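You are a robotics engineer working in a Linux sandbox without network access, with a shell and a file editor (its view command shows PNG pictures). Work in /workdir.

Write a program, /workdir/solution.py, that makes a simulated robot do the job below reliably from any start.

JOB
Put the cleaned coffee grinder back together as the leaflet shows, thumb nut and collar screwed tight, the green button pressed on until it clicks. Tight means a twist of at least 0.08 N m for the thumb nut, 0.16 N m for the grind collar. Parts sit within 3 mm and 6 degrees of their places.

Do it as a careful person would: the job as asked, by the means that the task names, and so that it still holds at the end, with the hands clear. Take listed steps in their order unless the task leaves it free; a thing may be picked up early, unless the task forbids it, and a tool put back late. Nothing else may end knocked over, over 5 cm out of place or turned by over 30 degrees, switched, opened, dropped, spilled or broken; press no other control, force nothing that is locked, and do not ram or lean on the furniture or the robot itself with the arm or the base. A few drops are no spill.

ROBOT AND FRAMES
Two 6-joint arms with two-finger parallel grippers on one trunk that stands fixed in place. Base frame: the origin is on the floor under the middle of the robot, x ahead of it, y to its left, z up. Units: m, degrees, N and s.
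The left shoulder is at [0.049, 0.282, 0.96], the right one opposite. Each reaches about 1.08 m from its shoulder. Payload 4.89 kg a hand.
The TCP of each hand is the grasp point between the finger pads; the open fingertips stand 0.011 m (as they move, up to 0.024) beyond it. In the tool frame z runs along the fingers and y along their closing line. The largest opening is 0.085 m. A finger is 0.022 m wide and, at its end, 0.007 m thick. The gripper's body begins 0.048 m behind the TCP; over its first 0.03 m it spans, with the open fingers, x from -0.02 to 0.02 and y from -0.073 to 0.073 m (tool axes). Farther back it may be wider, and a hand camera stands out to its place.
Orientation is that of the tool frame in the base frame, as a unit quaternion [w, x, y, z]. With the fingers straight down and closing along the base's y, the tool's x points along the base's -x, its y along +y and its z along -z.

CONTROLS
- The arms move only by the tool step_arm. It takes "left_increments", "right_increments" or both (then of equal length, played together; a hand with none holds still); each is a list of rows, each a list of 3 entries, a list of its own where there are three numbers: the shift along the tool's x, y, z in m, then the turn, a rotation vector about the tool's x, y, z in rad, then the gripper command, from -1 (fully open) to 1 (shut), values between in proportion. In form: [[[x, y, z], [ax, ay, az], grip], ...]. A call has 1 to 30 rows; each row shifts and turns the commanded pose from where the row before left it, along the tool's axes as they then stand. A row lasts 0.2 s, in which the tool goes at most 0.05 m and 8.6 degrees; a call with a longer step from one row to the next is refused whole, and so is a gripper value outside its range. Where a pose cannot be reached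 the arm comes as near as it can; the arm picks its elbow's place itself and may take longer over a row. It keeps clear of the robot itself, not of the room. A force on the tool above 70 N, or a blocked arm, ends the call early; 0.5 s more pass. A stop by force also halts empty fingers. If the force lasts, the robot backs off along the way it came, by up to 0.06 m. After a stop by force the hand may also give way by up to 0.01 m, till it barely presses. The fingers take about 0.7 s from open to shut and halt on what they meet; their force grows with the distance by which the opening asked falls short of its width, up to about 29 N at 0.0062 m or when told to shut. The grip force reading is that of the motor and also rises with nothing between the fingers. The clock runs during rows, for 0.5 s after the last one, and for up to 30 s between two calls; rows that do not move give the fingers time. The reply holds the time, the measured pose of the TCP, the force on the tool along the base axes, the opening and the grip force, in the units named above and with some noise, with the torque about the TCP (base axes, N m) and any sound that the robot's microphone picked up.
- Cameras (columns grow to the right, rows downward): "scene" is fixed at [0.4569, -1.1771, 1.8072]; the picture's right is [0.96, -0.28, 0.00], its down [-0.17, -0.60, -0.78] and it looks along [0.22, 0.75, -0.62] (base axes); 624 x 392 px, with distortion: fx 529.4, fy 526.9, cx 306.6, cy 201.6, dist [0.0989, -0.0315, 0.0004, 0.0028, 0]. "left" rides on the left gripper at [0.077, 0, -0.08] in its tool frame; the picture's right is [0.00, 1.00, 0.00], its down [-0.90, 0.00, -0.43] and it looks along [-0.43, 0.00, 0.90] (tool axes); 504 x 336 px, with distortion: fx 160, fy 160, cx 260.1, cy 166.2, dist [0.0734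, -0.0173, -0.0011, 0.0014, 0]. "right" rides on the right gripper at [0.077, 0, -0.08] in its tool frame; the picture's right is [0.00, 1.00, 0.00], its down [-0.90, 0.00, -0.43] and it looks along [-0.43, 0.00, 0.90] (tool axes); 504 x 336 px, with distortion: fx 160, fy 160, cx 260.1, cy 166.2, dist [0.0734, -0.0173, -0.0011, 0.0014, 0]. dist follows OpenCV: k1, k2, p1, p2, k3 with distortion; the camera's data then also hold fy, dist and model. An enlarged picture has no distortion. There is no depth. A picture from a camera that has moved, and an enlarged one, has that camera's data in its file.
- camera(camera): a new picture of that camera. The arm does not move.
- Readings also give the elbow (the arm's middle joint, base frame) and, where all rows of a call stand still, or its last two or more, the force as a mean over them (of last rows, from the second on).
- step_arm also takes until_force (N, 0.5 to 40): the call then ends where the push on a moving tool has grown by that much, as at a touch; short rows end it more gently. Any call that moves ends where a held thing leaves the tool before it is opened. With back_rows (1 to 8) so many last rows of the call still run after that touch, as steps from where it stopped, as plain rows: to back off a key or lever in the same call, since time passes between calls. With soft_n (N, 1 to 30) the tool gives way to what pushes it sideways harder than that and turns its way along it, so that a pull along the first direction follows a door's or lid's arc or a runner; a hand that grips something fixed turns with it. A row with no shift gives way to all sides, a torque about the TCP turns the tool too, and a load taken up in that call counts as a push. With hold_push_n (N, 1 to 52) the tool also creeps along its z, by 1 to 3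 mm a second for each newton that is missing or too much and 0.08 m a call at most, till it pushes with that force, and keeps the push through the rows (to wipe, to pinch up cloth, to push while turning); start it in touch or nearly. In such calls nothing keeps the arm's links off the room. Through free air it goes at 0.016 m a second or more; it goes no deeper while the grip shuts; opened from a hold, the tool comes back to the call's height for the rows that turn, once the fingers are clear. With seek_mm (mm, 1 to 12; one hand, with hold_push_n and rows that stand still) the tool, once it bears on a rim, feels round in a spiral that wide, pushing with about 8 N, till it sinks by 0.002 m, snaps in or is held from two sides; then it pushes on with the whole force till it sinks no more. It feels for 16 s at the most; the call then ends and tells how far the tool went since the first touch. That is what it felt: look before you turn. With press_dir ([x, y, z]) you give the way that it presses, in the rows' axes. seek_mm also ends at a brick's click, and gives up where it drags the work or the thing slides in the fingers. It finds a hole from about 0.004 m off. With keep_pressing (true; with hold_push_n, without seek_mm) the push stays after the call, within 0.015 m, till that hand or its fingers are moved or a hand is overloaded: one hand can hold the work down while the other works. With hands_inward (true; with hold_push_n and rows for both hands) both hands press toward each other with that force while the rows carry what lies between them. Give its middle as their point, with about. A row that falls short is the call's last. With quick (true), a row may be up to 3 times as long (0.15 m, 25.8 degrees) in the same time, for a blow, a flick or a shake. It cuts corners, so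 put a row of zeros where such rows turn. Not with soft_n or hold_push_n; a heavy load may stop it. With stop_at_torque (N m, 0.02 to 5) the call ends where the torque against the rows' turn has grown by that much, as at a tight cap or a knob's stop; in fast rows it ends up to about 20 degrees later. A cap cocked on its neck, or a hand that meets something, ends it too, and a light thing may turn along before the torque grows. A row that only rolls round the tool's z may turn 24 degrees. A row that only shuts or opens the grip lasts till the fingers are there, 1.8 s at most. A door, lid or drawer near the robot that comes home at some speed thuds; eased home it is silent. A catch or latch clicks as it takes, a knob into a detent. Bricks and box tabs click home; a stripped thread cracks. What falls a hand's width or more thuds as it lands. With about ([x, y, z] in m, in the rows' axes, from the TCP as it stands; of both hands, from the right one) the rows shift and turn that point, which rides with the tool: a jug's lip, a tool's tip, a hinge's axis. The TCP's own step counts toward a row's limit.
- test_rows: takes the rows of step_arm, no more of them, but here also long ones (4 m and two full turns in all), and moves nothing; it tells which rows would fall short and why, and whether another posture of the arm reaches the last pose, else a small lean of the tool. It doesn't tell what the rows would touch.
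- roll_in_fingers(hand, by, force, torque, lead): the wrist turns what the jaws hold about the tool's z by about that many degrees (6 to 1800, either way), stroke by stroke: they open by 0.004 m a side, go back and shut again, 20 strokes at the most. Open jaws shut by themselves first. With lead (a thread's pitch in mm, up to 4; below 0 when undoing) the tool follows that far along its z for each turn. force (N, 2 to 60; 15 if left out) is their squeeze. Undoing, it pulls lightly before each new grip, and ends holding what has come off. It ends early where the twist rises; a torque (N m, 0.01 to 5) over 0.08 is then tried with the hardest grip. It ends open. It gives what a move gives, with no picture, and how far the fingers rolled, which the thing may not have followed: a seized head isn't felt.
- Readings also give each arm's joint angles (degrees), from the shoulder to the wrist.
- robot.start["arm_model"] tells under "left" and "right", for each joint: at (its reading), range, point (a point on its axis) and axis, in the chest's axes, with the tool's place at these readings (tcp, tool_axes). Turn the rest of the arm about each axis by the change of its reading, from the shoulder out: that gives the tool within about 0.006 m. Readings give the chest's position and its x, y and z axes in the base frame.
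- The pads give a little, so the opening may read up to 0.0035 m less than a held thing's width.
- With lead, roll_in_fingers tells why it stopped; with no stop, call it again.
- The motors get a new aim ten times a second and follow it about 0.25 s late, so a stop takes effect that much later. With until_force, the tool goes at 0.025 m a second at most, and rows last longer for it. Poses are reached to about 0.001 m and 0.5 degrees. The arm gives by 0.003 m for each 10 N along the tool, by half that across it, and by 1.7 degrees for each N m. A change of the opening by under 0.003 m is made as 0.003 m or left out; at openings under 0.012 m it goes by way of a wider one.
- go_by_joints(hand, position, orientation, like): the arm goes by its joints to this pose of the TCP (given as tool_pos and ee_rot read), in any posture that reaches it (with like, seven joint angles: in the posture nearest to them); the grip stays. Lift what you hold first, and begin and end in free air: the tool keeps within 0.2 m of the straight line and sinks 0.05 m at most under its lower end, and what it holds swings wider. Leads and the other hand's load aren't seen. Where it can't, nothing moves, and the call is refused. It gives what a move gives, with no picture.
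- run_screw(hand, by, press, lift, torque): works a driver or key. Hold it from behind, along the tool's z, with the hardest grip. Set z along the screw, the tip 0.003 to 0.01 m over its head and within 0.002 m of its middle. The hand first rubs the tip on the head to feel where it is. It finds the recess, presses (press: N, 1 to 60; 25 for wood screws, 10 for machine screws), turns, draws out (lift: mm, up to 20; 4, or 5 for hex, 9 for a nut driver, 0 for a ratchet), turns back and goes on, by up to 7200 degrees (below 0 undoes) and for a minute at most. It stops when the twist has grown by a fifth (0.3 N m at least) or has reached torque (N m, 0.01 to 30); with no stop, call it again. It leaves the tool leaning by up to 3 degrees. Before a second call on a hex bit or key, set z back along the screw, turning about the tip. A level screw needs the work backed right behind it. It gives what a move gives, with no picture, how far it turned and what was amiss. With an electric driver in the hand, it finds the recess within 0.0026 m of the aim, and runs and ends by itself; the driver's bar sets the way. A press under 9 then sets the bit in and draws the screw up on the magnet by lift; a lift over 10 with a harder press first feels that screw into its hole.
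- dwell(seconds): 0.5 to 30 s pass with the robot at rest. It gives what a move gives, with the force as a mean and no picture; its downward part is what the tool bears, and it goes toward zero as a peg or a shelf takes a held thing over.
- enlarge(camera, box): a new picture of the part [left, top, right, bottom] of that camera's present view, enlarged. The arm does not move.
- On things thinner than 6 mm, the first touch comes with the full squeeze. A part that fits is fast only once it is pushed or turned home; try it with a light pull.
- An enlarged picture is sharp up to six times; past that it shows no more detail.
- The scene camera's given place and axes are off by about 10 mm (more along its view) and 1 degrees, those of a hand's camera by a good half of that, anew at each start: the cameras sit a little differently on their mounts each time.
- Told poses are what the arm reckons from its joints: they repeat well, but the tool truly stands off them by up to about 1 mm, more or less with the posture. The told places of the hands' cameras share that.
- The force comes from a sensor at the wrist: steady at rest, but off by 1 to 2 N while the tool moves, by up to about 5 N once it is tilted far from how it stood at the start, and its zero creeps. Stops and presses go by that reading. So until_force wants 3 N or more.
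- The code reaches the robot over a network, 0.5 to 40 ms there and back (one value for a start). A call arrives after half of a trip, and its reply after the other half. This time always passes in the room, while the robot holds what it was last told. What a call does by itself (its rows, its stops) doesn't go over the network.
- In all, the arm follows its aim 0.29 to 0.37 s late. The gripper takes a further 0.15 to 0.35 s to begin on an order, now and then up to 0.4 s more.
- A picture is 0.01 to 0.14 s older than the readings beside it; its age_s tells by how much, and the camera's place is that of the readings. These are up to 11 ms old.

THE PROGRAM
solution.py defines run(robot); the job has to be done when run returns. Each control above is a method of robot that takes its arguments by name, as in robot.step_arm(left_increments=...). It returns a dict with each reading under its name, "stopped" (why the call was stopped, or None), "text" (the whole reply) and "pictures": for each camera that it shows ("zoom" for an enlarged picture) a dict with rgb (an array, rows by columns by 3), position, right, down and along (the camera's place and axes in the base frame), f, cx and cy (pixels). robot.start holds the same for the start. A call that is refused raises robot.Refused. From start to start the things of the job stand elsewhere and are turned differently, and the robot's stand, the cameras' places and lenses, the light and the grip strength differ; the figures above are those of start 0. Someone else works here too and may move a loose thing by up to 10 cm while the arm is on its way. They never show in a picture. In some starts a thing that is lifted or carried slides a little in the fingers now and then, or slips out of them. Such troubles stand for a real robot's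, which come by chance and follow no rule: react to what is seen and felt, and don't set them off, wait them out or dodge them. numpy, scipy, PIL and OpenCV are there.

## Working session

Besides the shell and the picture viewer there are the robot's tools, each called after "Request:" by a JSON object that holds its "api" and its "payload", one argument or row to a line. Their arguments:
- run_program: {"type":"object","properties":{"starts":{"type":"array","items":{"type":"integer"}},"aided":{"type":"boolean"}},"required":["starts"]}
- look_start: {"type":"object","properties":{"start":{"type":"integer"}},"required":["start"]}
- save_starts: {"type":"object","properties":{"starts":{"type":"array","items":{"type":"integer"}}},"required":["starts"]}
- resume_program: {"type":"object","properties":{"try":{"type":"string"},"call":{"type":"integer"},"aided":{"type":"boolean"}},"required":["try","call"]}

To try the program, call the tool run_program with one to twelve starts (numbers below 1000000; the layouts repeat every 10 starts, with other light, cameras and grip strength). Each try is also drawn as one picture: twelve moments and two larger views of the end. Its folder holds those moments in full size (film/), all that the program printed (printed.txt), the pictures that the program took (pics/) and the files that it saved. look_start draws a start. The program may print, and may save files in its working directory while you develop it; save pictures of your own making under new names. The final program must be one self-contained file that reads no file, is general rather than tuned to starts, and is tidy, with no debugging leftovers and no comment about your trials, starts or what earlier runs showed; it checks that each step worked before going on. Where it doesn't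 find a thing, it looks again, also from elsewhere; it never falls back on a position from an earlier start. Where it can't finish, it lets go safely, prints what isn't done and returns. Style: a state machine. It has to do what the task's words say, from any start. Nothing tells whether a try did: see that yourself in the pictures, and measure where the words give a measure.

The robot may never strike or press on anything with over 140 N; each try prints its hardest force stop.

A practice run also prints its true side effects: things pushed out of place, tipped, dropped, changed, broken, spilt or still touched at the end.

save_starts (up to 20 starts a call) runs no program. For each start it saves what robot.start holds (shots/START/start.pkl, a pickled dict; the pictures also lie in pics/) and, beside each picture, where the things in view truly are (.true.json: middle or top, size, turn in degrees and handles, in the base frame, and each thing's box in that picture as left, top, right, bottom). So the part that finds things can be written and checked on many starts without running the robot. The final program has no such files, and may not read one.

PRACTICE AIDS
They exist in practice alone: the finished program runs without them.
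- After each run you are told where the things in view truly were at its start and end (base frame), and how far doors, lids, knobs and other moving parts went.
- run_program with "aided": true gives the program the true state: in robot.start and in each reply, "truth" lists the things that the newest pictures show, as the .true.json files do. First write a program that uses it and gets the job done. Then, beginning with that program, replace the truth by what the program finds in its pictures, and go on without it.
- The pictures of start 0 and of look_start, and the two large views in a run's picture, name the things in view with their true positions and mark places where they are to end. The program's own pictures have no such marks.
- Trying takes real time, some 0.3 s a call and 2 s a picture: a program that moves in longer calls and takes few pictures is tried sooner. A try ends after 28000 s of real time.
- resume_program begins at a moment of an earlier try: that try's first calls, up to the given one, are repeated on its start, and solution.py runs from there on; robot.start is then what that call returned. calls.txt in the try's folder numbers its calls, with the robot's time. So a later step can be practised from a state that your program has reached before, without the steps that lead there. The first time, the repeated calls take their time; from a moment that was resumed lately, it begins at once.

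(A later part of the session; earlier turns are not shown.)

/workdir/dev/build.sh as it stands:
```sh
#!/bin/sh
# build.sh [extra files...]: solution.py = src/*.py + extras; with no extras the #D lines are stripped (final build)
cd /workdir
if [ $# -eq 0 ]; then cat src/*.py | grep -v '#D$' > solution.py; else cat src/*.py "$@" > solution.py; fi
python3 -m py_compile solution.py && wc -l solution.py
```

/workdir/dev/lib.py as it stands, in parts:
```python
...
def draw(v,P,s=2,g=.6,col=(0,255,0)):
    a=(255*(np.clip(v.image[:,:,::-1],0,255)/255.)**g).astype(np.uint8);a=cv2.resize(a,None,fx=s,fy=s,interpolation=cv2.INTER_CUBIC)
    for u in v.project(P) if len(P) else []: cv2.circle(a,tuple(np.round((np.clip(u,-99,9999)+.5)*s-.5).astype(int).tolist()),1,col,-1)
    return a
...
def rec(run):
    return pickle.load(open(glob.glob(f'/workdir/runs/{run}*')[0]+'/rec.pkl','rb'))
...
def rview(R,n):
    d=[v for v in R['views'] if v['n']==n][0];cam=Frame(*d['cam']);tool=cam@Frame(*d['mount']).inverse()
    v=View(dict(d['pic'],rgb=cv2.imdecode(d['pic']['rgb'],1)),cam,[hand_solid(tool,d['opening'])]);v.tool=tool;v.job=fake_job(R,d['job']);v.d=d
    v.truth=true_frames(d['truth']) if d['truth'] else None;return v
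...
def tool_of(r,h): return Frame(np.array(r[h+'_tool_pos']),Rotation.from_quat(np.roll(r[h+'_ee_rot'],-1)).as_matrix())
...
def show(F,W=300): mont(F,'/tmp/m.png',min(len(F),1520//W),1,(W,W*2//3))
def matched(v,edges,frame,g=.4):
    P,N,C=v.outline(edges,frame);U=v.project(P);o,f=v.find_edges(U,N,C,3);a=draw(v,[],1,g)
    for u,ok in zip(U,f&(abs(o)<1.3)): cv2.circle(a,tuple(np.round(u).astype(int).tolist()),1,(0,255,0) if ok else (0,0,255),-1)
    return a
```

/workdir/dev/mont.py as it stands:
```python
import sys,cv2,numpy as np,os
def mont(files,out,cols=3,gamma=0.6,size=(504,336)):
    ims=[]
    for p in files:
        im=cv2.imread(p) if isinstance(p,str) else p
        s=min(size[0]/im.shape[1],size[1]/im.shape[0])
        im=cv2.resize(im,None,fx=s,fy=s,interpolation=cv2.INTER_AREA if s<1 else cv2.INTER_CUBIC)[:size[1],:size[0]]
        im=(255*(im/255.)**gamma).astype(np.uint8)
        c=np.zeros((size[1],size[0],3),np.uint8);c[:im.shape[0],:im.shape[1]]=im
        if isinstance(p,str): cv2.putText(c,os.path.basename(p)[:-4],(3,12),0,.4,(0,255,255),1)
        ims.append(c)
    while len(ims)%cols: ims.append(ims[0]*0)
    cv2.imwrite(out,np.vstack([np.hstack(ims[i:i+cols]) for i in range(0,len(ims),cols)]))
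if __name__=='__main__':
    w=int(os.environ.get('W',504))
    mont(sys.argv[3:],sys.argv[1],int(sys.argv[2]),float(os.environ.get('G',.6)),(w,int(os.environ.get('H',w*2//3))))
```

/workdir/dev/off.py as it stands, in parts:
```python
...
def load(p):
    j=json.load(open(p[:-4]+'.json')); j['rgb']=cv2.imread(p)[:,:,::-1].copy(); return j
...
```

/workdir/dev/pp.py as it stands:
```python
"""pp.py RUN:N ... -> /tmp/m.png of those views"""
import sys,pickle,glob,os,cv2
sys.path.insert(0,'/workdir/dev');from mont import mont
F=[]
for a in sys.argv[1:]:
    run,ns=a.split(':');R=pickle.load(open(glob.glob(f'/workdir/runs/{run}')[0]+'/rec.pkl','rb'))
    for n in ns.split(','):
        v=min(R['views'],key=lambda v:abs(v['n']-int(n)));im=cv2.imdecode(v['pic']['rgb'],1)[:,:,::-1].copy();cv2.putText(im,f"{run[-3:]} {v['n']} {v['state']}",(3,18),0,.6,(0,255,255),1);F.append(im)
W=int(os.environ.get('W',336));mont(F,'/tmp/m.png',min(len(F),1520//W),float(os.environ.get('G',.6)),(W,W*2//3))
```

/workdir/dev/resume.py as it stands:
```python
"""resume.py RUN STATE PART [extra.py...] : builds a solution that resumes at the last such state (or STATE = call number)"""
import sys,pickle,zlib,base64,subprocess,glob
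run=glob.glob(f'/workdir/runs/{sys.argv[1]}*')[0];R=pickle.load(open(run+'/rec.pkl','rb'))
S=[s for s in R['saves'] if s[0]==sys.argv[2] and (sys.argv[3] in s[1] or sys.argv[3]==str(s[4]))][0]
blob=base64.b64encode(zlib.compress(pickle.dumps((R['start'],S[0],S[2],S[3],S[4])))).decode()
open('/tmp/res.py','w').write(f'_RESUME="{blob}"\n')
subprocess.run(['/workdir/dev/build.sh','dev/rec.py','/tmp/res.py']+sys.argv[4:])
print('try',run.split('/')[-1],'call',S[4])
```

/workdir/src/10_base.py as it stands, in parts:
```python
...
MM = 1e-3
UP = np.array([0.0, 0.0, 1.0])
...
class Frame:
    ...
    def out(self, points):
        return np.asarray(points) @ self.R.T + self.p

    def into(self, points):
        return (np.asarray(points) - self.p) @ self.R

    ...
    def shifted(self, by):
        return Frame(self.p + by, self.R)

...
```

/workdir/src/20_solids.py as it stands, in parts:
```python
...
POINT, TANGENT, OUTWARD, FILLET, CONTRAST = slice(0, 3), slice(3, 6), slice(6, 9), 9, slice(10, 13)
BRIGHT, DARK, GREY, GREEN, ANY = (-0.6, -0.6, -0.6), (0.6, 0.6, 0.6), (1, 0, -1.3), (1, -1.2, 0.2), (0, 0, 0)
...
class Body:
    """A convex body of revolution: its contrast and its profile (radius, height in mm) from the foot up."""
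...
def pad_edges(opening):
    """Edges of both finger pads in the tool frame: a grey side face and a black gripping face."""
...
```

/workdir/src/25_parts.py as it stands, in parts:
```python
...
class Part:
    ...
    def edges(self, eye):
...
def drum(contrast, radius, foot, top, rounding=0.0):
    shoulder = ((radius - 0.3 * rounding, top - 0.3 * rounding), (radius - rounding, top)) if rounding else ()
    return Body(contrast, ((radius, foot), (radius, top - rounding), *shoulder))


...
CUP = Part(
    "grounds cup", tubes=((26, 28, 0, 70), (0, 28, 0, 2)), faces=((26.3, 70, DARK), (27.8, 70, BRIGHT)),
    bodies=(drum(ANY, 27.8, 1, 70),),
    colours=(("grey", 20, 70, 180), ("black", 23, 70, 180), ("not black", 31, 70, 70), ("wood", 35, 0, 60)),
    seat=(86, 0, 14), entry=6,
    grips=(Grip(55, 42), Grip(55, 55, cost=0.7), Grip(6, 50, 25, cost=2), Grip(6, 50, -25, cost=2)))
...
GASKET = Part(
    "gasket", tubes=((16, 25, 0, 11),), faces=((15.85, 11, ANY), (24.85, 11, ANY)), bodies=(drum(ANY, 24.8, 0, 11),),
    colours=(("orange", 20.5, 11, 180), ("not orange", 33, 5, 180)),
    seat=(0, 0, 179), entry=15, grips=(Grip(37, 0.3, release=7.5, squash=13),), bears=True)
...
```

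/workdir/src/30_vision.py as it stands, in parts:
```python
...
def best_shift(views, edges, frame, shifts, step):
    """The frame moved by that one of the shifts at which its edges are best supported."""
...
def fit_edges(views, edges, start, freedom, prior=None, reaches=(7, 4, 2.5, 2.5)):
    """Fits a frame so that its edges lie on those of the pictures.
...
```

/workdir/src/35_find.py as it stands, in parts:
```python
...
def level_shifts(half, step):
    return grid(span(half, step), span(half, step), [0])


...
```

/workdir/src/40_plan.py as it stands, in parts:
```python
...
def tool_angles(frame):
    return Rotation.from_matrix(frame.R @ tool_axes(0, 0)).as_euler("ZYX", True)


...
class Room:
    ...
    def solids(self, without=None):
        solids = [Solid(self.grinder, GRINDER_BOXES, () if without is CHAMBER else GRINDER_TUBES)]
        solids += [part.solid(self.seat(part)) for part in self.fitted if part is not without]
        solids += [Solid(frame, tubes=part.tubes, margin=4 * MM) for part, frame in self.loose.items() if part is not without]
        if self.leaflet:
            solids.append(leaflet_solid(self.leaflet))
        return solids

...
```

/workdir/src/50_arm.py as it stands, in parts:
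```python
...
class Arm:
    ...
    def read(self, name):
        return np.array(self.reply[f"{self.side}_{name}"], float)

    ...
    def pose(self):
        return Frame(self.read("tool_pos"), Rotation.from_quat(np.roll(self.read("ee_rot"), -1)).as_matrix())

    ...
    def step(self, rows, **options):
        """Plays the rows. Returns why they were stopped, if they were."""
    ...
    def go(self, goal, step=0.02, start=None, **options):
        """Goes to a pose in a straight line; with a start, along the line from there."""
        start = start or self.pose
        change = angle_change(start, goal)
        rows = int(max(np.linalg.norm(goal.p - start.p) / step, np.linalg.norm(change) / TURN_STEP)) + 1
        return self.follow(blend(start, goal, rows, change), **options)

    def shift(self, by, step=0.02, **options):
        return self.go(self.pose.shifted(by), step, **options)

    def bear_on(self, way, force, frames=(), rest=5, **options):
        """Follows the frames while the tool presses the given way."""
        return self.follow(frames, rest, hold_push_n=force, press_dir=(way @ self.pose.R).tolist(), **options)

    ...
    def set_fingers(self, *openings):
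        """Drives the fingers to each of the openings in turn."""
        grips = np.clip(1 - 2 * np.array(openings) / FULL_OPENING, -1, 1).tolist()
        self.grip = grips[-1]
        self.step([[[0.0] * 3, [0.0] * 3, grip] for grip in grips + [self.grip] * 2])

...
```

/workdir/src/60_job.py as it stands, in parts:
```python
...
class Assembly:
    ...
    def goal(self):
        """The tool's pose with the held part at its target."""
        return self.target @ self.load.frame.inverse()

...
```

```bash
cd /workdir; dev/lg 029_start49 '==== ring' 16; dev/lg 029_start49 'make_room' 12; dev/py <<'E'
R=rec('029_start49')
for e in R['log']:
    r=e['reply']
    if 262<=e['n']<=272 and 'left_tool_pos' in r:
        print(e['n'],e['state'],list(e['args']),[len(v) for k,v in e['args'].items() if 'incr' in k])
        for h in ('left','right'):
            T=tool_of(r,h);print('   ',h,T.p/MM,tool_angles(T).round(),r[h+'_joint angles'],r[h+'_wrist_force'],r[h+'_elbow'],r.get('heard'))
e=[e for e in R['log'] if e['n']==268][0]
p=[e for e in R['log'] if e['n']==267][0]
T=tool_of(p['reply'],'left')
for row in e['args']['left_increments']:
    T=T@Frame(np.array(row[0]),Rotation.from_rotvec(row[1]).as_matrix());print(T.p/MM,tool_angles(T).round())
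E
```

```text
[266] plan ==== ring burr left [-17.75 0. 0. ] 42.5 0.07 None
[266] approach [268] stop: row 5 (left hand): the force on the tool passed its limit at 117 N (the readings are from after the stop)
ring burr: stopped in row 5 (left hand): the force on the tool passed its limit at 117 N (the readings are from after the stop); the commanded pose is now the measured one
[268] recover [268] survey grinder scores [(0.39), (0.34), (0.33), (0.19)] 0.5 [ 25. -18. 0.]
[277] search seen finger guard [0.49 0.21] 0.86
[291] plan ==== ring burr left [-18.2 0. 0. ] 42.5 0.09 None
[291] approach seen ring burr [ 0.6 -0.49] 0.96
[296] grasp width 0.0428 43.9 [ 0.31 -0.09 0.41] [-0.05 0.22 0.13]
[299] carry [300] align grinder [-0.7 -0.6 -0.25] -0.03 0.84
 in hand [-0.43 0.18 0.31] 0.0 0.92
 down [ 0.2 0.24 -0.15] [0.2 0. 0.3]
[305] release [307] check sits [-0.04 0.52 -0.12] 0.0 0.76 True
 truth xy [-0.31 -0.52] z [158. 184.] tilt 0 yaw 1 body [0.805, 0.077] 29.0
[308] plan ==== gasket left [0. 0. 0.] 37 0.02 None
[308] approach seen gasket [ 0.92 -0.5 ] 0.97
[312] grasp counter [ 0.68 -0.23 -4.67] [0.1 0. 0.1]
[29] make_room slide right [-44.35 55.14 0. ] -22.0 9.064044227208228
 dragged [ 2.37 -3.72 1.4 ] [ 2.83 -4.73 -11.38] {'name': 'grinder body', 'centre': [0.813, 0.069, 0.919], 'size': [0.14, 0.2, 0.19], 'yaw': 36.0, 'tilt': 1, 'foot_top_z': [0.822, 1.015]}
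 settled [ 4.37 -5.72 0.2 ] [ 36.27 -19.49 0.29] [ 1.99 -0.64 2.55] {'name': 'grinder body', 'centre': [0.814, 0.068, 0.917], 'size': [0.14, 0.2, 0.19], 'yaw': 36.0, 'tilt': 0, 'foot_top_z':
[39] survey grinder scores [(0.58), (0.51), (0.45), (0.35)] 0.62 [ 30. -20. 0.]
[47] search seen paddle wheel [ 0.36 -0.22] 0.95
[67] make_room [67] plan ==== green button right [-112.5 30. 0. ] 22 2.13 None
[67] approach seen green button [-1. -1.5] 0.91
[72] grasp width 0.0216 44.1 [-0.34 1.72 -0.66] [0.86 0.76 0.34]
[75] carry [77] align grinder [-0.29 -0.06 0.74] -0.16 0.86
 in hand [ 1.54 0.52 -1.41] 0.0 0.84
 down [ 0.17 -0.61 2.96] [-0.2 1.5 0.3]
[82] release [84] check sits [ 0.44 -0.51 0.43] 0.0 0.91 True
262 screw:thumb nut ['left_increments'] [2]
    left [ 790.7  100.3 1029.6] [-3.  0.  0.] [14.0, 44.0, 0.0, 45.1, 88.8, 90.1, 11.4] [2.1, 3.5, -0.7] [0.3449, 0.342, 1.266] None
    right [ 478.  -498.6 1199.9] [-15.  -0.   0.] [-29.1, -11.3, 0.0, 91.8, 80.5, 90.0, -13.7] [-0.3, 0.3, 0.5] [-0.0091, -0.373, 1.377] None
263 screw:thumb nut ['left_increments'] [2]
    left [ 790.7  100.3 1029.6] [-3.  0.  0.] [14.0, 44.0, 0.0, 45.1, 88.9, 90.2, 11.4] [1.7, 3.1, -0.7] [0.3449, 0.342, 1.266] None
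    right [ 478.  -498.6 1199.9] [-15.  -0.   0.] [-29.1, -11.3, 0.0, 91.8, 80.5, 90.0, -13.7] [-0.3, 0.0, 0.7] [-0.0091, -0.373, 1.377] None
264 screw:thumb nut ['left_increments'] [3]
    left [ 790.1   99.1 1029.6] [-3.  0.  0.] [14.1, 44.0, 0.0, 45.1, 88.9, 90.2, 11.0] [0.1, -0.3, -0.8] [0.3448, 0.3409, 1.2659] None
    right [ 478.  -498.7 1199.9] [-15.  -0.   0.] [-29.1, -11.3, 0.0, 91.8, 80.5, 90.0, -13.7] [-0.2, 0.3, 0.6] [-0.0091, -0.373, 1.377] None
265 screw:thumb nut ['left_increments'] [7]
    left [ 790.5   99.1 1064.6] [-3.  0.  0.] [14.1, 44.5, 0.0, 39.1, 83.4, 90.2, 11.0] [0.1, -0.2, -0.2] [0.3469, 0.3409, 1.2632] None
    right [ 478.  -498.7 1199.9] [-15.  -0.   0.] [-29.1, -11.3, 0.0, 91.8, 80.5, 90.0, -13.7] [0.1, -0.2, 0.5] [-0.0091, -0.373, 1.377] None
267 approach:ring burr ['left_increments'] [3]
    left [ 790.5   99.1 1064.5] [-3.  0.  0.] [14.1, 44.5, 0.0, 39.1, 83.4, 90.2, 11.0] [0.3, -0.2, -0.5] [0.3469, 0.3409, 1.2632] None
    right [ 478.  -498.7 1199.8] [-15.  -0.   0.] [-29.1, -11.3, 0.0, 91.8, 80.5, 90.0, -13.7] [-0.3, 0.2, 0.4] [-0.0091, -0.373, 1.377] None
268 approach:ring burr ['left_increments'] [7]
    left [ 761.8  164.2 1030.6] [-11.  -4.  -6.] [7.7, 32.0, 0.0, 66.2, 102.0, 84.0, -2.9] [0.7, 0.3, -2.8] [0.2823, 0.383, 1.321] None
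    right [ 480.3 -499.3 1197.6] [-15.   0.  -0.] [-29.0, -11.1, 0.0, 91.8, 80.5, 90.0, -13.6] [0.6, -1.2, -0.1] [-0.008, -0.3742, 1.3771] None
269 survey:ring burr ['left_increments'] [14]
    left [ 478.4  491.1 1214.6] [15. -0.  2.] [-26.9, -11.2, 0.0, 89.8, 79.5, 91.8, -12.1] [0.5, 0.0, -0.6] [-0.0111, 0.376, 1.3769] None
    right [ 477.9 -499.  1199.9] [-15.  -0.   0.] [-29.1, -11.3, 0.0, 91.7, 80.5, 90.0, -13.7] [0.1, 0.2, -0.1] [-0.0091, -0.3729, 1.3769] None
270 survey:ring burr ['left_increments'] [9]
    left [ 721.   381.9 1190.4] [  0. -15.   0.] [-9.2, 12.9, 0.0, 73.6, 101.7, 87.9, -8.7] [0.1, 0.4, 0.0] [0.155, 0.4281, 1.374] None
    right [ 477.8 -499.3 1199.9] [-15.  -0.   0.] [-29.1, -11.3, 0.0, 91.7, 80.5, 90.0, -13.7] [-0.4, 0.2, 0.3] [-0.0091, -0.3729, 1.3769] None
271 survey:ring burr ['left_increments'] [3]
    left [ 721.   382.  1190.3] [  0. -15.   0.] [-9.2, 12.9, 0.0, 73.6, 101.7, 87.9, -8.7] [0.1, 0.6, 0.0] [0.155, 0.4281, 1.374] None
    right [ 477.9 -499.  1199.9] [-15.  -0.   0.] [-29.1, -11.3, 0.0, 91.7, 80.5, 90.0, -13.7] [-0.1, 0.3, 0.5] [-0.0091, -0.3729, 1.3769] None
272 survey:ring burr ['right_increments'] [13]
    left [ 721.   382.  1190.3] [  0. -15.   0.] [-9.2, 13.0, 0.0, 73.6, 101.7, 87.9, -8.7] [0.1, 0.1, 0.0] [0.155, 0.4281, 1.374] None
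    right [ 720.7 -179.4 1190.6] [  0. -15.  -0.] [9.9, 19.9, 0.0, 64.3, 98.8, 92.6, 9.6] [0.2, 0.7, -0.3] [0.2011, -0.3879, 1.3602] None
[ 777.4   126.41 1038.65] [-6.  0.  0.]
[ 764.3   153.73 1012.8 ] [-9.  0.  0.]
[751.19 181.04 986.95] [-12.   0.   0.]
[738.09 208.36 961.1 ] [-15.   0.   0.]
[724.99 235.67 935.25] [-18.   0.   0.]
[724.99 235.67 935.25] [-18.   0.   0.]
[724.99 235.67 935.25] [-18.   0.   0.]
```

```bash
cd /workdir; cat dev/lib.py | cut -c1-220; cat dev/t_loc.py; python3 dev/pp.py 029_start45:58 029_start47:59 029_start48:116 029_start41:59
```

```text
import glob,sys,os,pickle,time
exec(''.join(open(f).read() for f in sorted(glob.glob('/workdir/src/*.py'))))
sys.path.insert(0,'/workdir/dev')
from mont import mont
np.set_printoptions(precision=2,suppress=True,linewidth=190)
NOM=Frame(np.array([.077,0,-.08]),Rotation.from_matrix(np.array([[0,1,0],[-.9028,0,-.43],[-.43,0,.9028]]).T).as_matrix())
NAMES={'button':'start button','cup':'grounds cup','paddle':'paddle wheel','cone':'cone burr','nut':'thumb nut','ring':'ring burr','gasket':'gasket','collar':'grind collar','hopper':'bean hopper','guard':'finger guard','
def draw(v,P,s=2,g=.6,col=(0,255,0)):
    a=(255*(np.clip(v.image[:,:,::-1],0,255)/255.)**g).astype(np.uint8);a=cv2.resize(a,None,fx=s,fy=s,interpolation=cv2.INTER_CUBIC)
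    for u in v.project(P) if len(P) else []: cv2.circle(a,tuple(np.round((np.clip(u,-99,9999)+.5)*s-.5).astype(int).tolist()),1,col,-1)
    return a
def survey(s,tags=('tile',)):
    D,T,S=pickle.load(open(f'/workdir/keep/s{s}.pkl','rb'));M=pickle.load(open('/workdir/keep/mounts.pkl','rb'));V=[]
    for d in D:
        h=d[1]
        if d[0] in tags:
            tool=Frame(np.array(d[3][h+'_tool_pos']),told_camera(d[2]).R@NOM.R.T)
            v=View(d[2],tool@Frame(*M[s,h]),[hand_solid(tool,.085)]);v.hand=h;v.tag=d[0];V.append(v)
    tr={k:Frame(np.r_[T[n]['centre'][:2],.822],turn('z',T[n]['yaw'])) for k,n in NAMES.items()}
    b=T['grinder body'];R=turn('z',b['yaw']-90);tr['body']=Frame(np.r_[b['centre'][:2],.822]-.04*R[:,0],R)
    b=T['leaflet'];tr['leaflet']=Frame(np.r_[b['centre'][:2],.822],turn('z',b['yaw']-90))
    return V,tr,S
def true_room(s):
    V,tr,S=survey(s,());room=Room(tr['body']);f=f'/workdir/keep/room{s}.pkl'
    if not os.path.exists(f):
        V=survey(s,('full',))[0];L=find_leaflet(V,room.grinder);pickle.dump((L.p,L.R),open(f,'wb'))
    room.leaflet=Frame(*pickle.load(open(f,'rb')));room.wall=Frame(*pickle.load(open(f'/workdir/keep/wall{s}.pkl','rb')))
    room.loose={p:Frame(tr[k].p,tr[k].R@turn('z',90)) for k,p in zip(NAMES,LEAFLET_ORDER)}
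    return room,S
exec(open('/workdir/dev/rec.py').read().split("_RESUME = None")[0].split("class _Rec")[0]+"\ndef _load"+open('/workdir/dev/rec.py').read().split("_RESUME = None")[0].split("def _load")[1])
class Obj: pass
def rec(run):
    return pickle.load(open(glob.glob(f'/workdir/runs/{run}*')[0]+'/rec.pkl','rb'))
def fake_job(R,data):
    rb=Obj();rb.start=R['start'];job=Obj();job.robot=rb;job.arms=[Arm(rb,'left'),Arm(rb,'right')];vars(job).update(_load(data,job));return job
def true_frames(T):
    tr={n:Frame(np.r_[t['centre'][:2],t['foot_top_z'][0]],turn('z',t['yaw'])) for n,t in T.items() if 'foot_top_z' in t}
    if 'start button' in tr: tr['green button']=tr['start button']
    b=T['grinder body'];R=turn('z',b['yaw']-90);tr['body']=Frame(np.r_[b['centre'][:2],.822]-.04*R[:,0],R);return tr
def rview(R,n):
    d=[v for v in R['views'] if v['n']==n][0];cam=Frame(*d['cam']);tool=cam@Frame(*d['mount']).inverse()
    v=View(dict(d['pic'],rgb=cv2.imdecode(d['pic']['rgb'],1)),cam,[hand_solid(tool,d['opening'])]);v.tool=tool;v.job=fake_job(R,d['job']);v.d=d
    v.truth=true_frames(d['truth']) if d['truth'] else None;return v
def overlay(v,edges,frame,s=1,g=.45):
    return draw(v,v.outline(edges,frame)[0],s,g)
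def roommap(room,z=(.008,.03,.1),px=.0025,half=.65):
    X=np.arange(1.15,.5,-px);Y=room.grinder.p[1]+np.arange(half,-half,-px);im=np.full((len(X),len(Y),3),255,np.uint8)
    for k,h in enumerate(z):
        P=grid(X,Y,[room.counter+h]);im[(room.clearance(P,room.solids())<0).reshape(len(X),-1)]=200-70*k
    im[(room.inset(P)<0).reshape(len(X),-1)]=(200,200,255);return im
def saved(run,state,key,k=0):
    R=rec(run);S=[s for s in R['saves'] if s[0]==state and (str(key) in s[1] or key==s[4])][k];job=fake_job(R,S[2])
    for arm,a in zip(job.arms,S[3]): vars(arm).update(_load(a,job))
    return job
def tool_of(r,h): return Frame(np.array(r[h+'_tool_pos']),Rotation.from_quat(np.roll(r[h+'_ee_rot'],-1)).as_matrix())
def trace(run,a,b,name,h):
    for e in rec(run)['log']:
        r=e['reply']
        if a<=e['n']<=b and h+'_tool_pos' in r:
            t=[t for t in r.get('truth') or [] if t['name']==name];T=tool_of(r,h)
            print(e['n'],e['state'][:8],T.p/MM,tool_angles(T).round(),r[h+'_grip_width'],r[h+'_grasp_force'],r[h+'_wrist_force'],*((T.into(t[0]['centre'])/MM,t[0]['tilt'],t[0]['foot_top_z']) if t else ()))
def views_of(pat,state,last=True):
    """yield (run, view) for the last view of each visit of a state"""
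    import re
    for d in sorted(glob.glob(f'/workdir/runs/{pat}')):
        R=pickle.load(open(d+'/rec.pkl','rb'));V=R['views']
        for a,b in zip(V,V[1:]+[None]):
            if re.search(state,a['state']) and not (last and b and b['n']==a['n']+1 and b['state']==a['state']):
                v=rview(R,a['n']);v.tag=f"{d.split('start')[-1]}:{a['n']}";yield v
def label(im,t):
    cv2.putText(im,t,(3,18),0,.6,(0,255,255),1);return im
def show(F,W=300): mont(F,'/tmp/m.png',min(len(F),1520//W),1,(W,W*2//3))
def matched(v,edges,frame,g=.4):
    P,N,C=v.outline(edges,frame);U=v.project(P);o,f=v.find_edges(U,N,C,3);a=draw(v,[],1,g)
    for u,ok in zip(U,f&(abs(o)<1.3)): cv2.circle(a,tuple(np.round(u).astype(int).tolist()),1,(0,255,0) if ok else (0,0,255),-1)
    return a
from lib import *
import lib,collections
pat=sys.argv[1];D=collections.defaultdict(list)
for a in sys.argv[2:]: exec(a,vars(lib))
for v in views_of(pat,'align:|check:|set_down'):
    j=v.job;part=j.part;T=v.truth[part.name];t=v.d['truth'][{'green button':'start button'}.get(part.name,part.name)];c=np.array(t['centre']);t0=time.time()
    if 'check' in v.d['state']:
        v.blockers+=j.room.solids(part);f,q=locate_on_seat([v],part,j.room.seat(part).shifted(UP*MM*part.proud*(not getattr(j,"fast",1))),GOOD_FIT);k='seat';d=(f.p-j.room.seat(part).p)/MM
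    else:
        v.camera=Frame(*v.d['mount']);v.blockers=[hand_solid(Frame(),v.d['opening'])];f,q=locate_in_fingers(v,j.load);d=(f.p-j.load.frame.p)/MM;f=v.tool@f;k='hand'
    e=(f.out(UP*part.height/2)-c)/MM;row=[np.hypot(*e[:2]),e[2],f.tilt-t['tilt'],q,time.time()-t0]
    if row[0]>2 or abs(row[1])>2.5 or abs(row[2])>2.5 or q<.55: print('!',k,v.tag,part.name,'err',e.round(1),'moved',d.round(1),'tilt',round(f.tilt),t['tilt'],'q',round(q,2))
    else: D[k,part.name].append(row)
for k,v in sorted(D.items()):
    v=np.array(v);print(f'{k[0]} {k[1]:14s}{len(v):3d} xy {v[:,0].mean():.1f} z {v[:,1].mean():.1f}+-{v[:,1].std():.1f} q {v[:,3].min():.2f} {v[:,3].mean():.2f} t {v[:,4].max():.1f}')
```

```bash
cd /workdir; dev/py <<'E'
F=[]
for run,n in (('029_start45',58),('029_start47',59),('029_start48',116),('029_start41',59)):
    R=rec(run);n=[v['n'] for v in R['views'] if v['state'].startswith('approach') and v['n']>=n-2][0]
    v=rview(R,n);p=v.job.part;v.blockers+=v.job.room.solids(p);e=v.job.room.loose[p]
    f,_=best_shift([v],p.edges,e,level_shifts(.012,.6*MM),.6*MM);f,q=fit_edges([v],p.edges,f,(5,5,0,0,0,0))
    print(run,n,q,(f.p-v.truth[p.name].p)/MM, fit_edges([v],p.edges,f,(5,5,1,0,0,0))[1],(fit_edges([v],p.edges,f,(5,5,1,0,0,0))[0].p-v.truth[p.name].p)/MM)
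    F.append(matched(v,p.edges,f) if q else draw(v,[],1))
show(F,380)
E
```

```text
029_start45 57 0.515625 [ 0.53 -0.76 -0.37] 0.71875 [-0.18 -0.94  0.62]
029_start47 59 0.49404761904761907 [-0.66  0.82 -0.95] 0.7976190476190477 [-0.38  0.75  1.36]
029_start48 116 0.0 [-13.18 -12.74  -0.34] 0.0 [-13.18 -12.74  -0.34]
029_start41 59 0.7986111111111112 [-0.47 -0.15 -0.17] 0.9027777777777778 [-0.28 -0.22  0.63]
```

View /tmp/m.png

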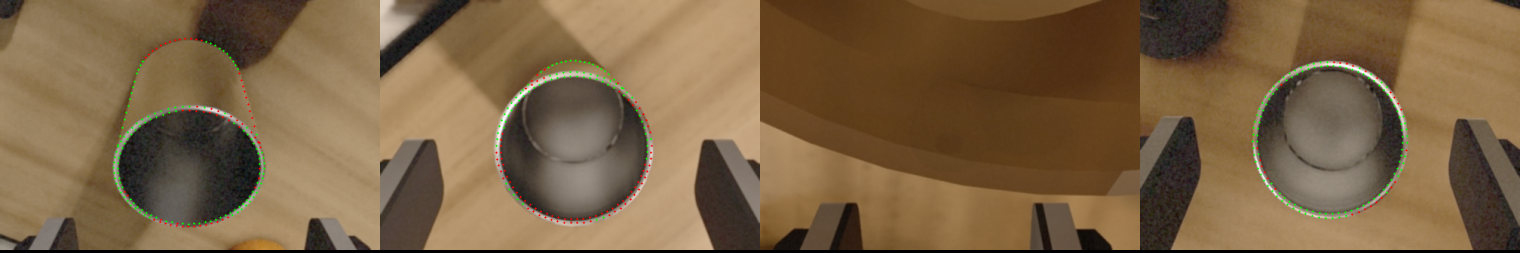

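```bash
cd /workdir; cat > dev/t_app.py <<'E'
from lib import *
import lib,collections
for a in sys.argv[2:]: exec(a,vars(lib))
D=collections.defaultdict(list)
for d in sorted(glob.glob(f'/workdir/runs/{sys.argv[1]}')):
    R=pickle.load(open(d+'/rec.pkl','rb'));seen=set()
    for a in R['views']:
        if a['state'].startswith('approach') and a['state'] not in seen:
            seen.add(a['state']);v=rview(R,a['n']);p=v.job.part;v.blockers+=v.job.room.solids(p);e=v.job.room.loose[p];T=v.truth[p.name]
            if np.linalg.norm(e.p-T.p)>.012: print('far',d[-7:],p.name,(e.p-T.p)/MM);continue
            f,_=best_shift([v],p.edges,e,level_shifts(.012,.6*MM),.6*MM);row=[]
            for z in (0,.3,1):
                g,q=fit_edges([v],p.edges,f,(5,5,z,0,0,0));row+=[q,np.hypot(*(g.p-T.p)[:2])/MM,(g.p-T.p)[2]/MM]
            if row[0]: D[p.name].append(row)
for k,v in D.items():
    v=np.array(v);print(f'{k:13s}{len(v):3d}',*[f'| q {v[:,i].min():.2f} {v[:,i].mean():.2f} xy {v[:,i+1].mean():.1f} {v[:,i+1].max():.1f} z {v[:,i+2].mean():4.1f}+-{v[:,i+2].std():.1f}' for i in (0,3,6)])
E
cd dev; python3 t_app.py '0[12][49]_*'; ./py <<'E'
for e in rec('029_start49')['log']:
    if e['n'] in (315,316,318,343,345): print([t for t in e['reply']['truth'] if t['name']=='gasket'])
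E
```

```text
far start30 ring burr [ 25.53 -77.05   0.72]
far start44 cone burr [55.5  76.84  0.57]
far start49 paddle wheel [-92.98 -11.59   0.38]
green button  24 | q 0.70 0.91 xy 0.7 1.6 z -0.0+-0.5 | q 0.72 0.93 xy 0.6 1.5 z  0.3+-0.4 | q 0.86 0.95 xy 0.6 1.3 z  1.0+-0.5
grounds cup   24 | q 0.49 0.71 xy 0.7 1.7 z -0.0+-0.5 | q 0.57 0.78 xy 0.6 1.7 z  0.4+-0.3 | q 0.62 0.79 xy 0.6 1.7 z  0.5+-0.5
paddle wheel  16 | q 0.77 0.88 xy 0.9 1.3 z  0.0+-0.5 | q 0.76 0.89 xy 0.8 1.3 z  0.3+-0.4 | q 0.77 0.89 xy 0.8 1.4 z  0.5+-0.5
cone burr     14 | q 0.83 0.88 xy 0.8 1.2 z -0.1+-0.4 | q 0.83 0.88 xy 0.7 1.2 z  0.1+-0.3 | q 0.82 0.88 xy 0.7 1.2 z  0.5+-0.3
thumb nut     13 | q 0.71 0.90 xy 0.9 2.2 z -0.0+-0.5 | q 0.70 0.90 xy 0.8 2.2 z  0.2+-0.4 | q 0.70 0.92 xy 0.8 1.9 z  0.8+-0.5
ring burr     10 | q 0.92 0.96 xy 0.8 1.3 z -0.1+-0.4 | q 0.94 0.96 xy 0.7 1.1 z  0.2+-0.3 | q 0.94 0.96 xy 0.7 1.1 z  0.2+-0.3
gasket        10 | q 0.91 0.95 xy 0.6 1.2 z -0.0+-0.5 | q 0.94 0.96 xy 0.7 1.1 z  0.2+-0.2 | q 0.94 0.96 xy 0.7 1.0 z  0.2+-0.2
grind collar   8 | q 0.72 0.85 xy 0.8 1.1 z  0.0+-0.5 | q 0.80 0.87 xy 0.7 1.0 z -0.1+-0.3 | q 0.81 0.87 xy 0.7 1.0 z -0.1+-0.4
bean hopper    7 | q 0.81 0.93 xy 0.9 1.5 z  0.1+-0.5 | q 0.95 0.96 xy 0.8 1.5 z -0.3+-0.4 | q 0.95 0.96 xy 0.8 1.5 z -0.4+-0.4
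finger guard   7 | q 0.62 0.89 xy 0.8 1.5 z  0.1+-0.5 | q 0.88 0.95 xy 0.8 1.4 z -0.4+-0.3 | q 0.88 0.95 xy 0.8 1.4 z -0.7+-0.3
hopper lid     7 | q 0.84 0.87 xy 0.9 1.3 z  0.1+-0.5 | q 0.85 0.88 xy 0.9 1.3 z  0.0+-0.4 | q 0.85 0.88 xy 0.9 1.3 z -0.1+-0.4
[{'name': 'gasket', 'centre': [0.851, 0.297, 0.827], 'size': [0.05, 0.05, 0.011], 'yaw': 149.0, 'tilt': 0, 'foot_top_z': [0.822, 0.833]}]
[{'name': 'gasket', 'centre': [0.851, 0.297, 0.83], 'size': [0.05, 0.05, 0.011], 'yaw': 148.0, 'tilt': 7, 'foot_top_z': [0.821, 0.84]}]
[{'name': 'gasket', 'centre': [0.814, 0.139, 1.056], 'size': [0.05, 0.05, 0.011], 'yaw': 147.0, 'tilt': 7, 'foot_top_z': [1.046, 1.065]}]
[{'name': 'gasket', 'centre': [0.827, 0.093, 0.983], 'size': [0.05, 0.05, 0.011], 'yaw': 147.0, 'tilt': 13, 'foot_top_z': [0.971, 0.995]}]
[{'name': 'gasket', 'centre': [0.477, 0.513, 1.179], 'size': [0.05, 0.05, 0.011], 'yaw': 164.0, 'tilt': 19, 'foot_top_z': [1.163, 1.196]}]
```

```bash
cd /workdir/dev; ./py <<'E'
V=[]
for d in sorted(glob.glob('/workdir/runs/0[12][49]_*')):
    R=pickle.load(open(d+'/rec.pkl','rb'))
    a=[a for a in R['views'] if a['state']=='approach:grounds cup']
    if a:
        v=rview(R,a[0]['n']);v.blockers+=v.job.room.solids(CUP);e=v.job.room.loose[CUP]
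        v.f=best_shift([v],CUP.edges,e,level_shifts(.012,.6*MM),.6*MM)[0];V.append(v)
for a,b,c,z in ((26.3,27.8,27.8,1),(26.3,28,28,1),(26.5,28,28,1),(26.5,27.9,27.9,0),(26.4,27.9,28,1),(26.2,27.9,28,1),(26.5,28.1,28,2)):
    P=replace(CUP,faces=((a,70,DARK),(b,70,BRIGHT)),bodies=(drum(ANY,c,z,70),)) if b==c else replace(CUP,faces=((a,70,DARK),(b,70,BRIGHT)),bodies=(Body(ANY,((c,z),(b,70))),))
    r=np.array([(q,(g.p[2]-.822)/MM) for g,q in [fit_edges([v],P.edges,v.f,(5,5,.5,0,0,0)) for v in V]])
    print(a,b,c,z,np.sort(r[:,0])[:3],r.mean(0),r[:,1].std())
E
```

```text
26.3 27.8 27.8 1 [0.58 0.64 0.7 ] [0.79 0.5 ] 0.38808476641144224
26.3 28 28 1 [0.45 0.56 0.66] [0.8  0.15] 0.3918733043542379
26.5 28 28 1 [0.66 0.68 0.7 ] [ 0.79 -0.38] 0.42515564114325916
26.5 27.9 27.9 0 [0.58 0.67 0.67] [ 0.76 -0.19] 0.4451815593378084
26.4 27.9 28 1 [0.59 0.65 0.67] [0.79 0.03] 0.4105479679640554
26.2 27.9 28 1 [0.55 0.64 0.65] [0.8  0.52] 0.4678841057278342
26.5 28.1 28 2 [0.6  0.63 0.73] [ 0.81 -0.53] 0.4302085858374363
```

```bash
cd /workdir/dev; ./py <<'E'
R=rec('029_start49');v=rview(R,321);t=v.d['truth']['gasket'];c=np.array(t['centre'])
f=Frame(c-UP*.0055)
P=GASKET.edges(f.into(v.camera.p))[:,POINT]
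a=draw(v,f.out(P),2,.6);b=draw(v,v.tool.out(pad_edges(v.d['opening'])[:,POINT]),2,.6)
cv2.imwrite('/tmp/m.png',np.hstack([a[100:600,220:800],b[100:600,220:800]]))
E
```

```text
(no output)
```

View /tmp/m.png

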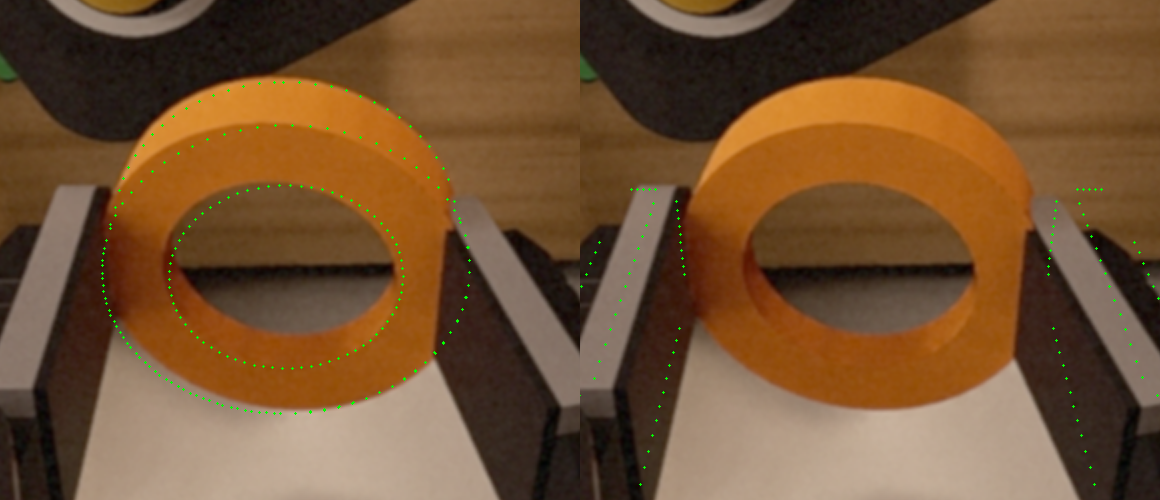

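```bash
cd /workdir; cat > /tmp/x.py <<'E'
def _HOOK(job):
    arm,part,grip=job.arm,job.part,job.move.grip
    def st(tag):
        t=job.robot.truth['gasket'];print(tag,job.robot.n,round(arm.opening/MM,1),arm.read('grasp_force'),arm.pose.into(t['centre'])/MM,t['tilt'],t['foot_top_z'][0])
    def down(dz=.8):
        t=job.robot.truth['gasket'];f=Frame(np.r_[t['centre'][:2],job.room.counter]);goal=(f@job.move.grasp).shifted(dz*MM*UP)
        arm.go(goal.shifted(.03*UP),.01,rest=1);arm.go(goal,.005,rest=1,until_force=6)
    for k in range(24):
        arm.set_fingers(grip.wide);down([.8,0,1.5][k%3])
        arm.set_fingers(*np.linspace(53,37,5)*MM);st(f'{k} close')
        bad=arm.opening>.042
        arm.shift(.03*UP,.005,rest=1);st('  up')
        if bad:
            arm.shift(-.027*UP,.005,rest=1,until_force=4)
            arm.set_fingers(.07);st('  open')
            arm.shift(.02*UP,.005,rest=1);st('  lifted')
            arm.shift(-.02*UP,.005,rest=1,until_force=4)
            arm.set_fingers(*np.linspace(53,37,5)*MM);st('  reclose')
            arm.set_fingers(0);st('  shut')
            arm.set_fingers(*np.linspace(30,70,11)*MM);st('  open')
            arm.shift(.02*UP,.005,rest=1);st('  lifted')
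            if job.robot.truth['gasket']['foot_top_z'][0]>.826:
                arm.shift(-.025*UP,.003,rest=1,until_force=4);st('  down')
                s=np.sign(arm.pose.into(job.robot.truth['gasket']['centre'])[1])
                arm.bear_on(-UP,10,[arm.pose.shifted(arm.pose.R[:,1]*s*d*MM) for d in range(1,11)]);st('  drag')
                arm.shift(.02*UP,.005,rest=1);st('  lifted')
                if job.robot.truth['gasket']['foot_top_z'][0]>.826: return
        else:
            arm.shift(-.029*UP,.005,rest=1);arm.set_fingers(grip.wide);arm.shift(.02*UP,.01)
E
python3 dev/resume.py 029_start49 grasp gasket /tmp/x.py
```

```text
1944 solution.py
try 029_start49 call 312
```

Request:
{"api": "resume_program", "payload": {
  "try": "029_start49",
  "call": 312,
  "aided": true
}}

```text
start 49: the program ran to its end; ended at 983 s after 192 calls; force stops 5, the hardest at 405 N; side effects: none; picture: runs/030_start49/film.png
truly, at the start (base frame, m): grinder body middle [0.864, 0.03, 0.917], turned 59.0 degrees; paddle wheel middle [0.645, 0.296, 0.828], turned -55.0 degrees; cone burr middle [0.717, 0.486, 0.831], turned -46.0 degrees; ring burr middle [0.726, 0.236, 0.835], turned 75.0 degrees; gasket middle [0.851, 0.297, 0.827], turned 149.0 degrees; bean hopper middle [0.703, -0.193, 0.864], turned 165.0 degrees; finger guard middle [0.802, 0.373, 0.849], turned 90.0 degrees; hopper lid middle [0.698, -0.476, 0.836], turned -121.0 degrees; grounds cup middle [0.867, 0.196, 0.857], turned 35.0 degrees; thumb nut middle [0.683, -0.318, 0.829], turned -105.0 degrees; grind collar middle [0.956, 0.346, 0.847], turned 174.0 degrees; start button middle [0.661, 0.105, 0.829], turned 74.0 degrees
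truly, at the end (base frame, m): grinder body middle [0.752, 0.095, 0.917], turned 53.0 degrees; paddle wheel middle [0.72, 0.119, 0.978], turned -45.0 degrees; cone burr middle [0.72, 0.119, 0.993], turned -37.0 degrees; ring burr middle [0.72, 0.119, 0.993], turned 55.0 degrees; gasket middle [0.799, 0.163, 0.837], turned 166.0 degrees; bean hopper middle [0.703, -0.193, 0.864], turned 165.0 degrees; finger guard middle [0.802, 0.373, 0.849], turned 90.0 degrees; hopper lid middle [0.698, -0.476, 0.836], turned -121.0 degrees; grounds cup middle [0.8, 0.06, 0.871], turned 53.0 degrees; thumb nut middle [0.72, 0.119, 1.009], turned -89.0 degrees; grind collar middle [0.956, 0.346, 0.847], turned 174.0 degrees; start button middle [0.848, 0.088, 0.844], turned 89.0 degrees; top plan drawer middle [0.719, 0.045, 0.693], slid to 0.0 (shut 0.0, open 0.306); top workshop drawer middle [0.715, 0.465, 0.693], slid to 0.0 (shut 0.0, open 0.306); third plan drawer middle [0.719, 0.045, 0.513], slid to 0.0 (shut 0.0, open 0.306)
truly, parts that move: top plan drawer slides from 0 (shut) to 306 (open) mm: 0 at the start, 0 to 0 on the way, 0 at the end; third plan drawer slides from 0 (shut) to 306 (open) mm: 0 at the start, 0 to 0 on the way, 0 at the end; top workshop drawer slides from 0 (shut) to 306 (open) mm: 0 at the start, 0 to 0 on the way, 0 at the end; top guest drawer slides from 0 (shut) to 306 (open) mm: 0 at the start, 0 to 0 on the way, 0 at the end; third workshop drawer slides from 0 (shut) to 306 (open) mm: 0 at the start, 0 to 0 on the way, 0 at the end; third guest drawer slides from 0 (shut) to 306 (open) mm: 0 at the start, 0 to 0 on the way, 0 at the end
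last  calls 504 time 983.4 cpu 1
```

```bash
cd /workdir; sed 's/  */ /g' runs/030_start49/log.txt | cut -c1-110 | head -70
```

```text
0 close 316 36.4 2.1 [ 0.34 0.23 17.8 ] 0 0.822
 up 317 36.4 2.8 [ 1.24 0.33 18.8 ] 0 0.852
1 close 324 36.4 2.4 [-0.03 0.16 17.1 ] 0 0.822
 up 325 36.4 2.2 [ 0.06 0.86 17.71] 0 0.852
2 close 332 36.8 2.7 [-0.2 -0.16 18.1 ] 0 0.822
 up 333 36.4 2.0 [-0.6 -0.06 20.4 ] 0 0.85
3 close 340 36.4 2.7 [-0.21 -0.14 18.5 ] 0 0.822
 up 341 36.0 2.1 [-0.42 0.06 20.2 ] 0 0.851
4 close 348 35.6 3.7 [ 0.7 0.34 17.5 ] 0 0.822
 up 349 35.6 2.8 [ 1.3 0.34 17.7 ] 0 0.851
5 close 356 36.8 2.9 [ 0.33 0.35 18.1 ] 0 0.822
 up 357 36.8 2.1 [-0.07 0.45 18.3 ] 0 0.852
6 close 364 38.0 1.6 [-0.13 -0.34 17.7 ] 0 0.822
 up 365 38.0 2.4 [ 0.46 -0.06 20.3 ] 0 0.851
7 close 372 37.2 1.9 [-0.43 -0. 16.9 ] 0 0.822
 up 373 37.2 2.4 [-0.23 -0.14 17.4 ] 0 0.851
 [380] stop: row 6 (left hand): the held thing left the tool
8 close 380 36.4 2.5 [-0.04 0.34 19.8 ] 1 0.821
 up 381 36.4 3.2 [-0.04 0.64 20.31] 1 0.852
9 close 388 37.6 2.0 [ 0.11 0.66 17.71] 0 0.822
 up 389 37.6 1.7 [ 0.1 0.13 20.6 ] 0 0.85
10 close 396 36.0 2.3 [ 0.54 0.07 17.7 ] 0 0.822
 up 397 36.0 2.8 [ 0.64 0.57 18.1 ] 0 0.852
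11 close 404 36.8 2.7 [-0.5 -0.32 19.1 ] 0 0.822
 up 405 36.4 2.7 [-1.2 0.38 19.6 ] 0 0.851
 [412] stop: row 7 (left hand): the held thing left the tool
12 close 412 38.4 0.2 [-0.18 -0.98 19.41] 2 0.821
 up 413 66.8 34.8 [-0.48 5.64 9.48] 31 0.846
 [414] stop: row 1 (left hand): the held thing left the tool
 [419] stop: row 3 (left hand): touch
13 close 420 37.6 3.5 [ -0.43 -18.69 42.43] 90 0.812
 up 421 36.8 0.1 [ -0.17 -17.88 42.66] 89 0.833
 [427] stop: row 3 (left hand): touch
14 close 428 37.6 4.3 [ -0.76 -18.44 43.08] 90 0.812
 up 429 36.8 0.1 [ -0.81 -18.08 43.16] 88 0.833
 [435] stop: row 3 (left hand): touch
15 close 436 37.6 4.0 [ -0.1 -17.42 42.38] 86 0.812
 up 437 36.8 0.1 [ -0.15 -16.55 43.17] 85 0.832
 [443] stop: row 2 (left hand): touch
16 close 444 37.2 0.2 [-0.78 -7.78 40.54] 78 0.812
 up 445 36.8 0.1 [ -0.12 -15.97 43.14] 86 0.839
 [451] stop: row 3 (left hand): touch
17 close 452 38.0 1.3 [-0.63 -4.08 38.81] 73 0.819
 up 453 36.8 0.1 [ -1.2 -16.66 42.54] 85 0.842
 [459] stop: row 3 (left hand): the force on the tool passed its limit at 73 N (the readings are from after th
18 close 460 36.8 0.0 [ -0.97 -16.35 43.06] 88 0.826
 up 461 36.8 0.1 [ -0.79 -16.41 43.19] 87 0.856
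 [467] stop: row 2 (left hand): touch
19 close 468 38.0 3.0 [ -0.39 -17.1 42.94] 91 0.826
 up 469 37.2 0.0 [ -0.22 -16.22 42.7 ] 89 0.852
 [474] stop: row 7 (left hand): the force on the tool passed its limit at 390 N (the readings are from after t
 [475] stop: row 1 (left hand): touch
20 close 476 39.2 1.6 [-1.61 12.48 26.65] 51 0.818
 up 477 38.0 0.0 [-0.64 4.88 33.64] 60 0.823
 [478] stop: row 7 (left hand): the force on the tool passed its limit at 405 N (the readings are from after t
 [483] stop: row 3 (left hand): touch
21 close 484 37.2 0.0 [18.42 30.76 57.1 ] 24 0.819
 up 485 37.2 0.1 [15.31 33.73 86.55] 23 0.819
 [490] stop: row 7 (left hand): the force on the tool passed its limit at 89 N (the readings are from after th
 [491] stop: row 4 (left hand): touch
22 close 492 36.8 0.1 [15.54 13.28 69.63] 23 0.819
 up 493 36.8 0.0 [15.64 13.9 98.39] 23 0.819
 [499] stop: row 3 (left hand): touch
23 close 500 37.2 0.1 [ 2.42 0.6 49.02] 23 0.819
 up 501 37.2 0.1 [ 1.35 0.75 78.7 ] 23 0.819
```

```bash
cd /workdir; cat > dev/x_gasket.py <<'E'
def _HOOK(job):
    arm,part,grip=job.arm,job.part,job.move.grip
    T=lambda: job.robot.truth['gasket']
    def st(tag,end='\n'):
        t=T();print(tag,round(arm.opening/MM,1),arm.read('grasp_force'),(arm.pose.into(t['centre'])/MM).round(1),t['tilt'],round(t['foot_top_z'][0]*1000-822),end=end)
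    def down(dz):
        f=Frame(np.r_[T()['centre'][:2],job.room.counter]);goal=(f@job.move.grasp).shifted(dz*MM*UP)
        arm.go(goal,.008,rest=1)
    g=lambda w: 1-2*w/85
    def row(w,up=0): return [((up*MM*UP)@arm.pose.R).tolist(),[0.]*3,g(w)]
    for k in range(N):
        name=VARS[k%len(VARS)];dz,rows=VAR[name]
        down(dz)
        stop=arm.step([row(*r) for r in rows]);arm.grip=g(rows[-1][0]);st(f'{k} {name} [{job.robot.n}]',' | ')
        if stop or not arm.holding or arm.opening>rows[-1][0]*MM+.004:
            arm.set_fingers(.07);st('UPSET open',' | ');arm.shift(.02*UP,.005,rest=1);st('lifted')
            if T()['foot_top_z'][0]>.824: return
            continue
        arm.shift(.03*UP,.005,rest=1);st('up',' | ')
        if not arm.holding or arm.opening>rows[-1][0]*MM+.004: print('LOST');return
        arm.shift(-.027*UP,.005);arm.set_fingers(grip.wide);arm.shift(.015*UP,.01);st('free')
        if T()['foot_top_z'][0]>.824: return
VAR={'rise':(-1.5,[(52,),(48.8,),(48.8,.7),(45.6,),(45.6,.7),(42.4,),(42.4,.7),(39.2,),(39.2,.7),(36,),(36,),(36,)]),
 'move':(-1.5,[(52,),(48.8,.7),(45.6,.7),(42.4,.7),(39.2,.7),(36,.7),(36,),(36,)]),
 'low':(-1,[(53,),(49,),(45,),(41,),(37,),(37,),(37,)]),
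 'high':(1.5,[(53,),(49,),(45,),(41,),(37,),(37,),(37,)])}
E
echo "N=45;VARS=['rise','move','low']" > /tmp/y.py; python3 dev/resume.py 029_start49 grasp gasket dev/x_gasket.py /tmp/y.py
```

```text
1942 solution.py
try 029_start49 call 312
```

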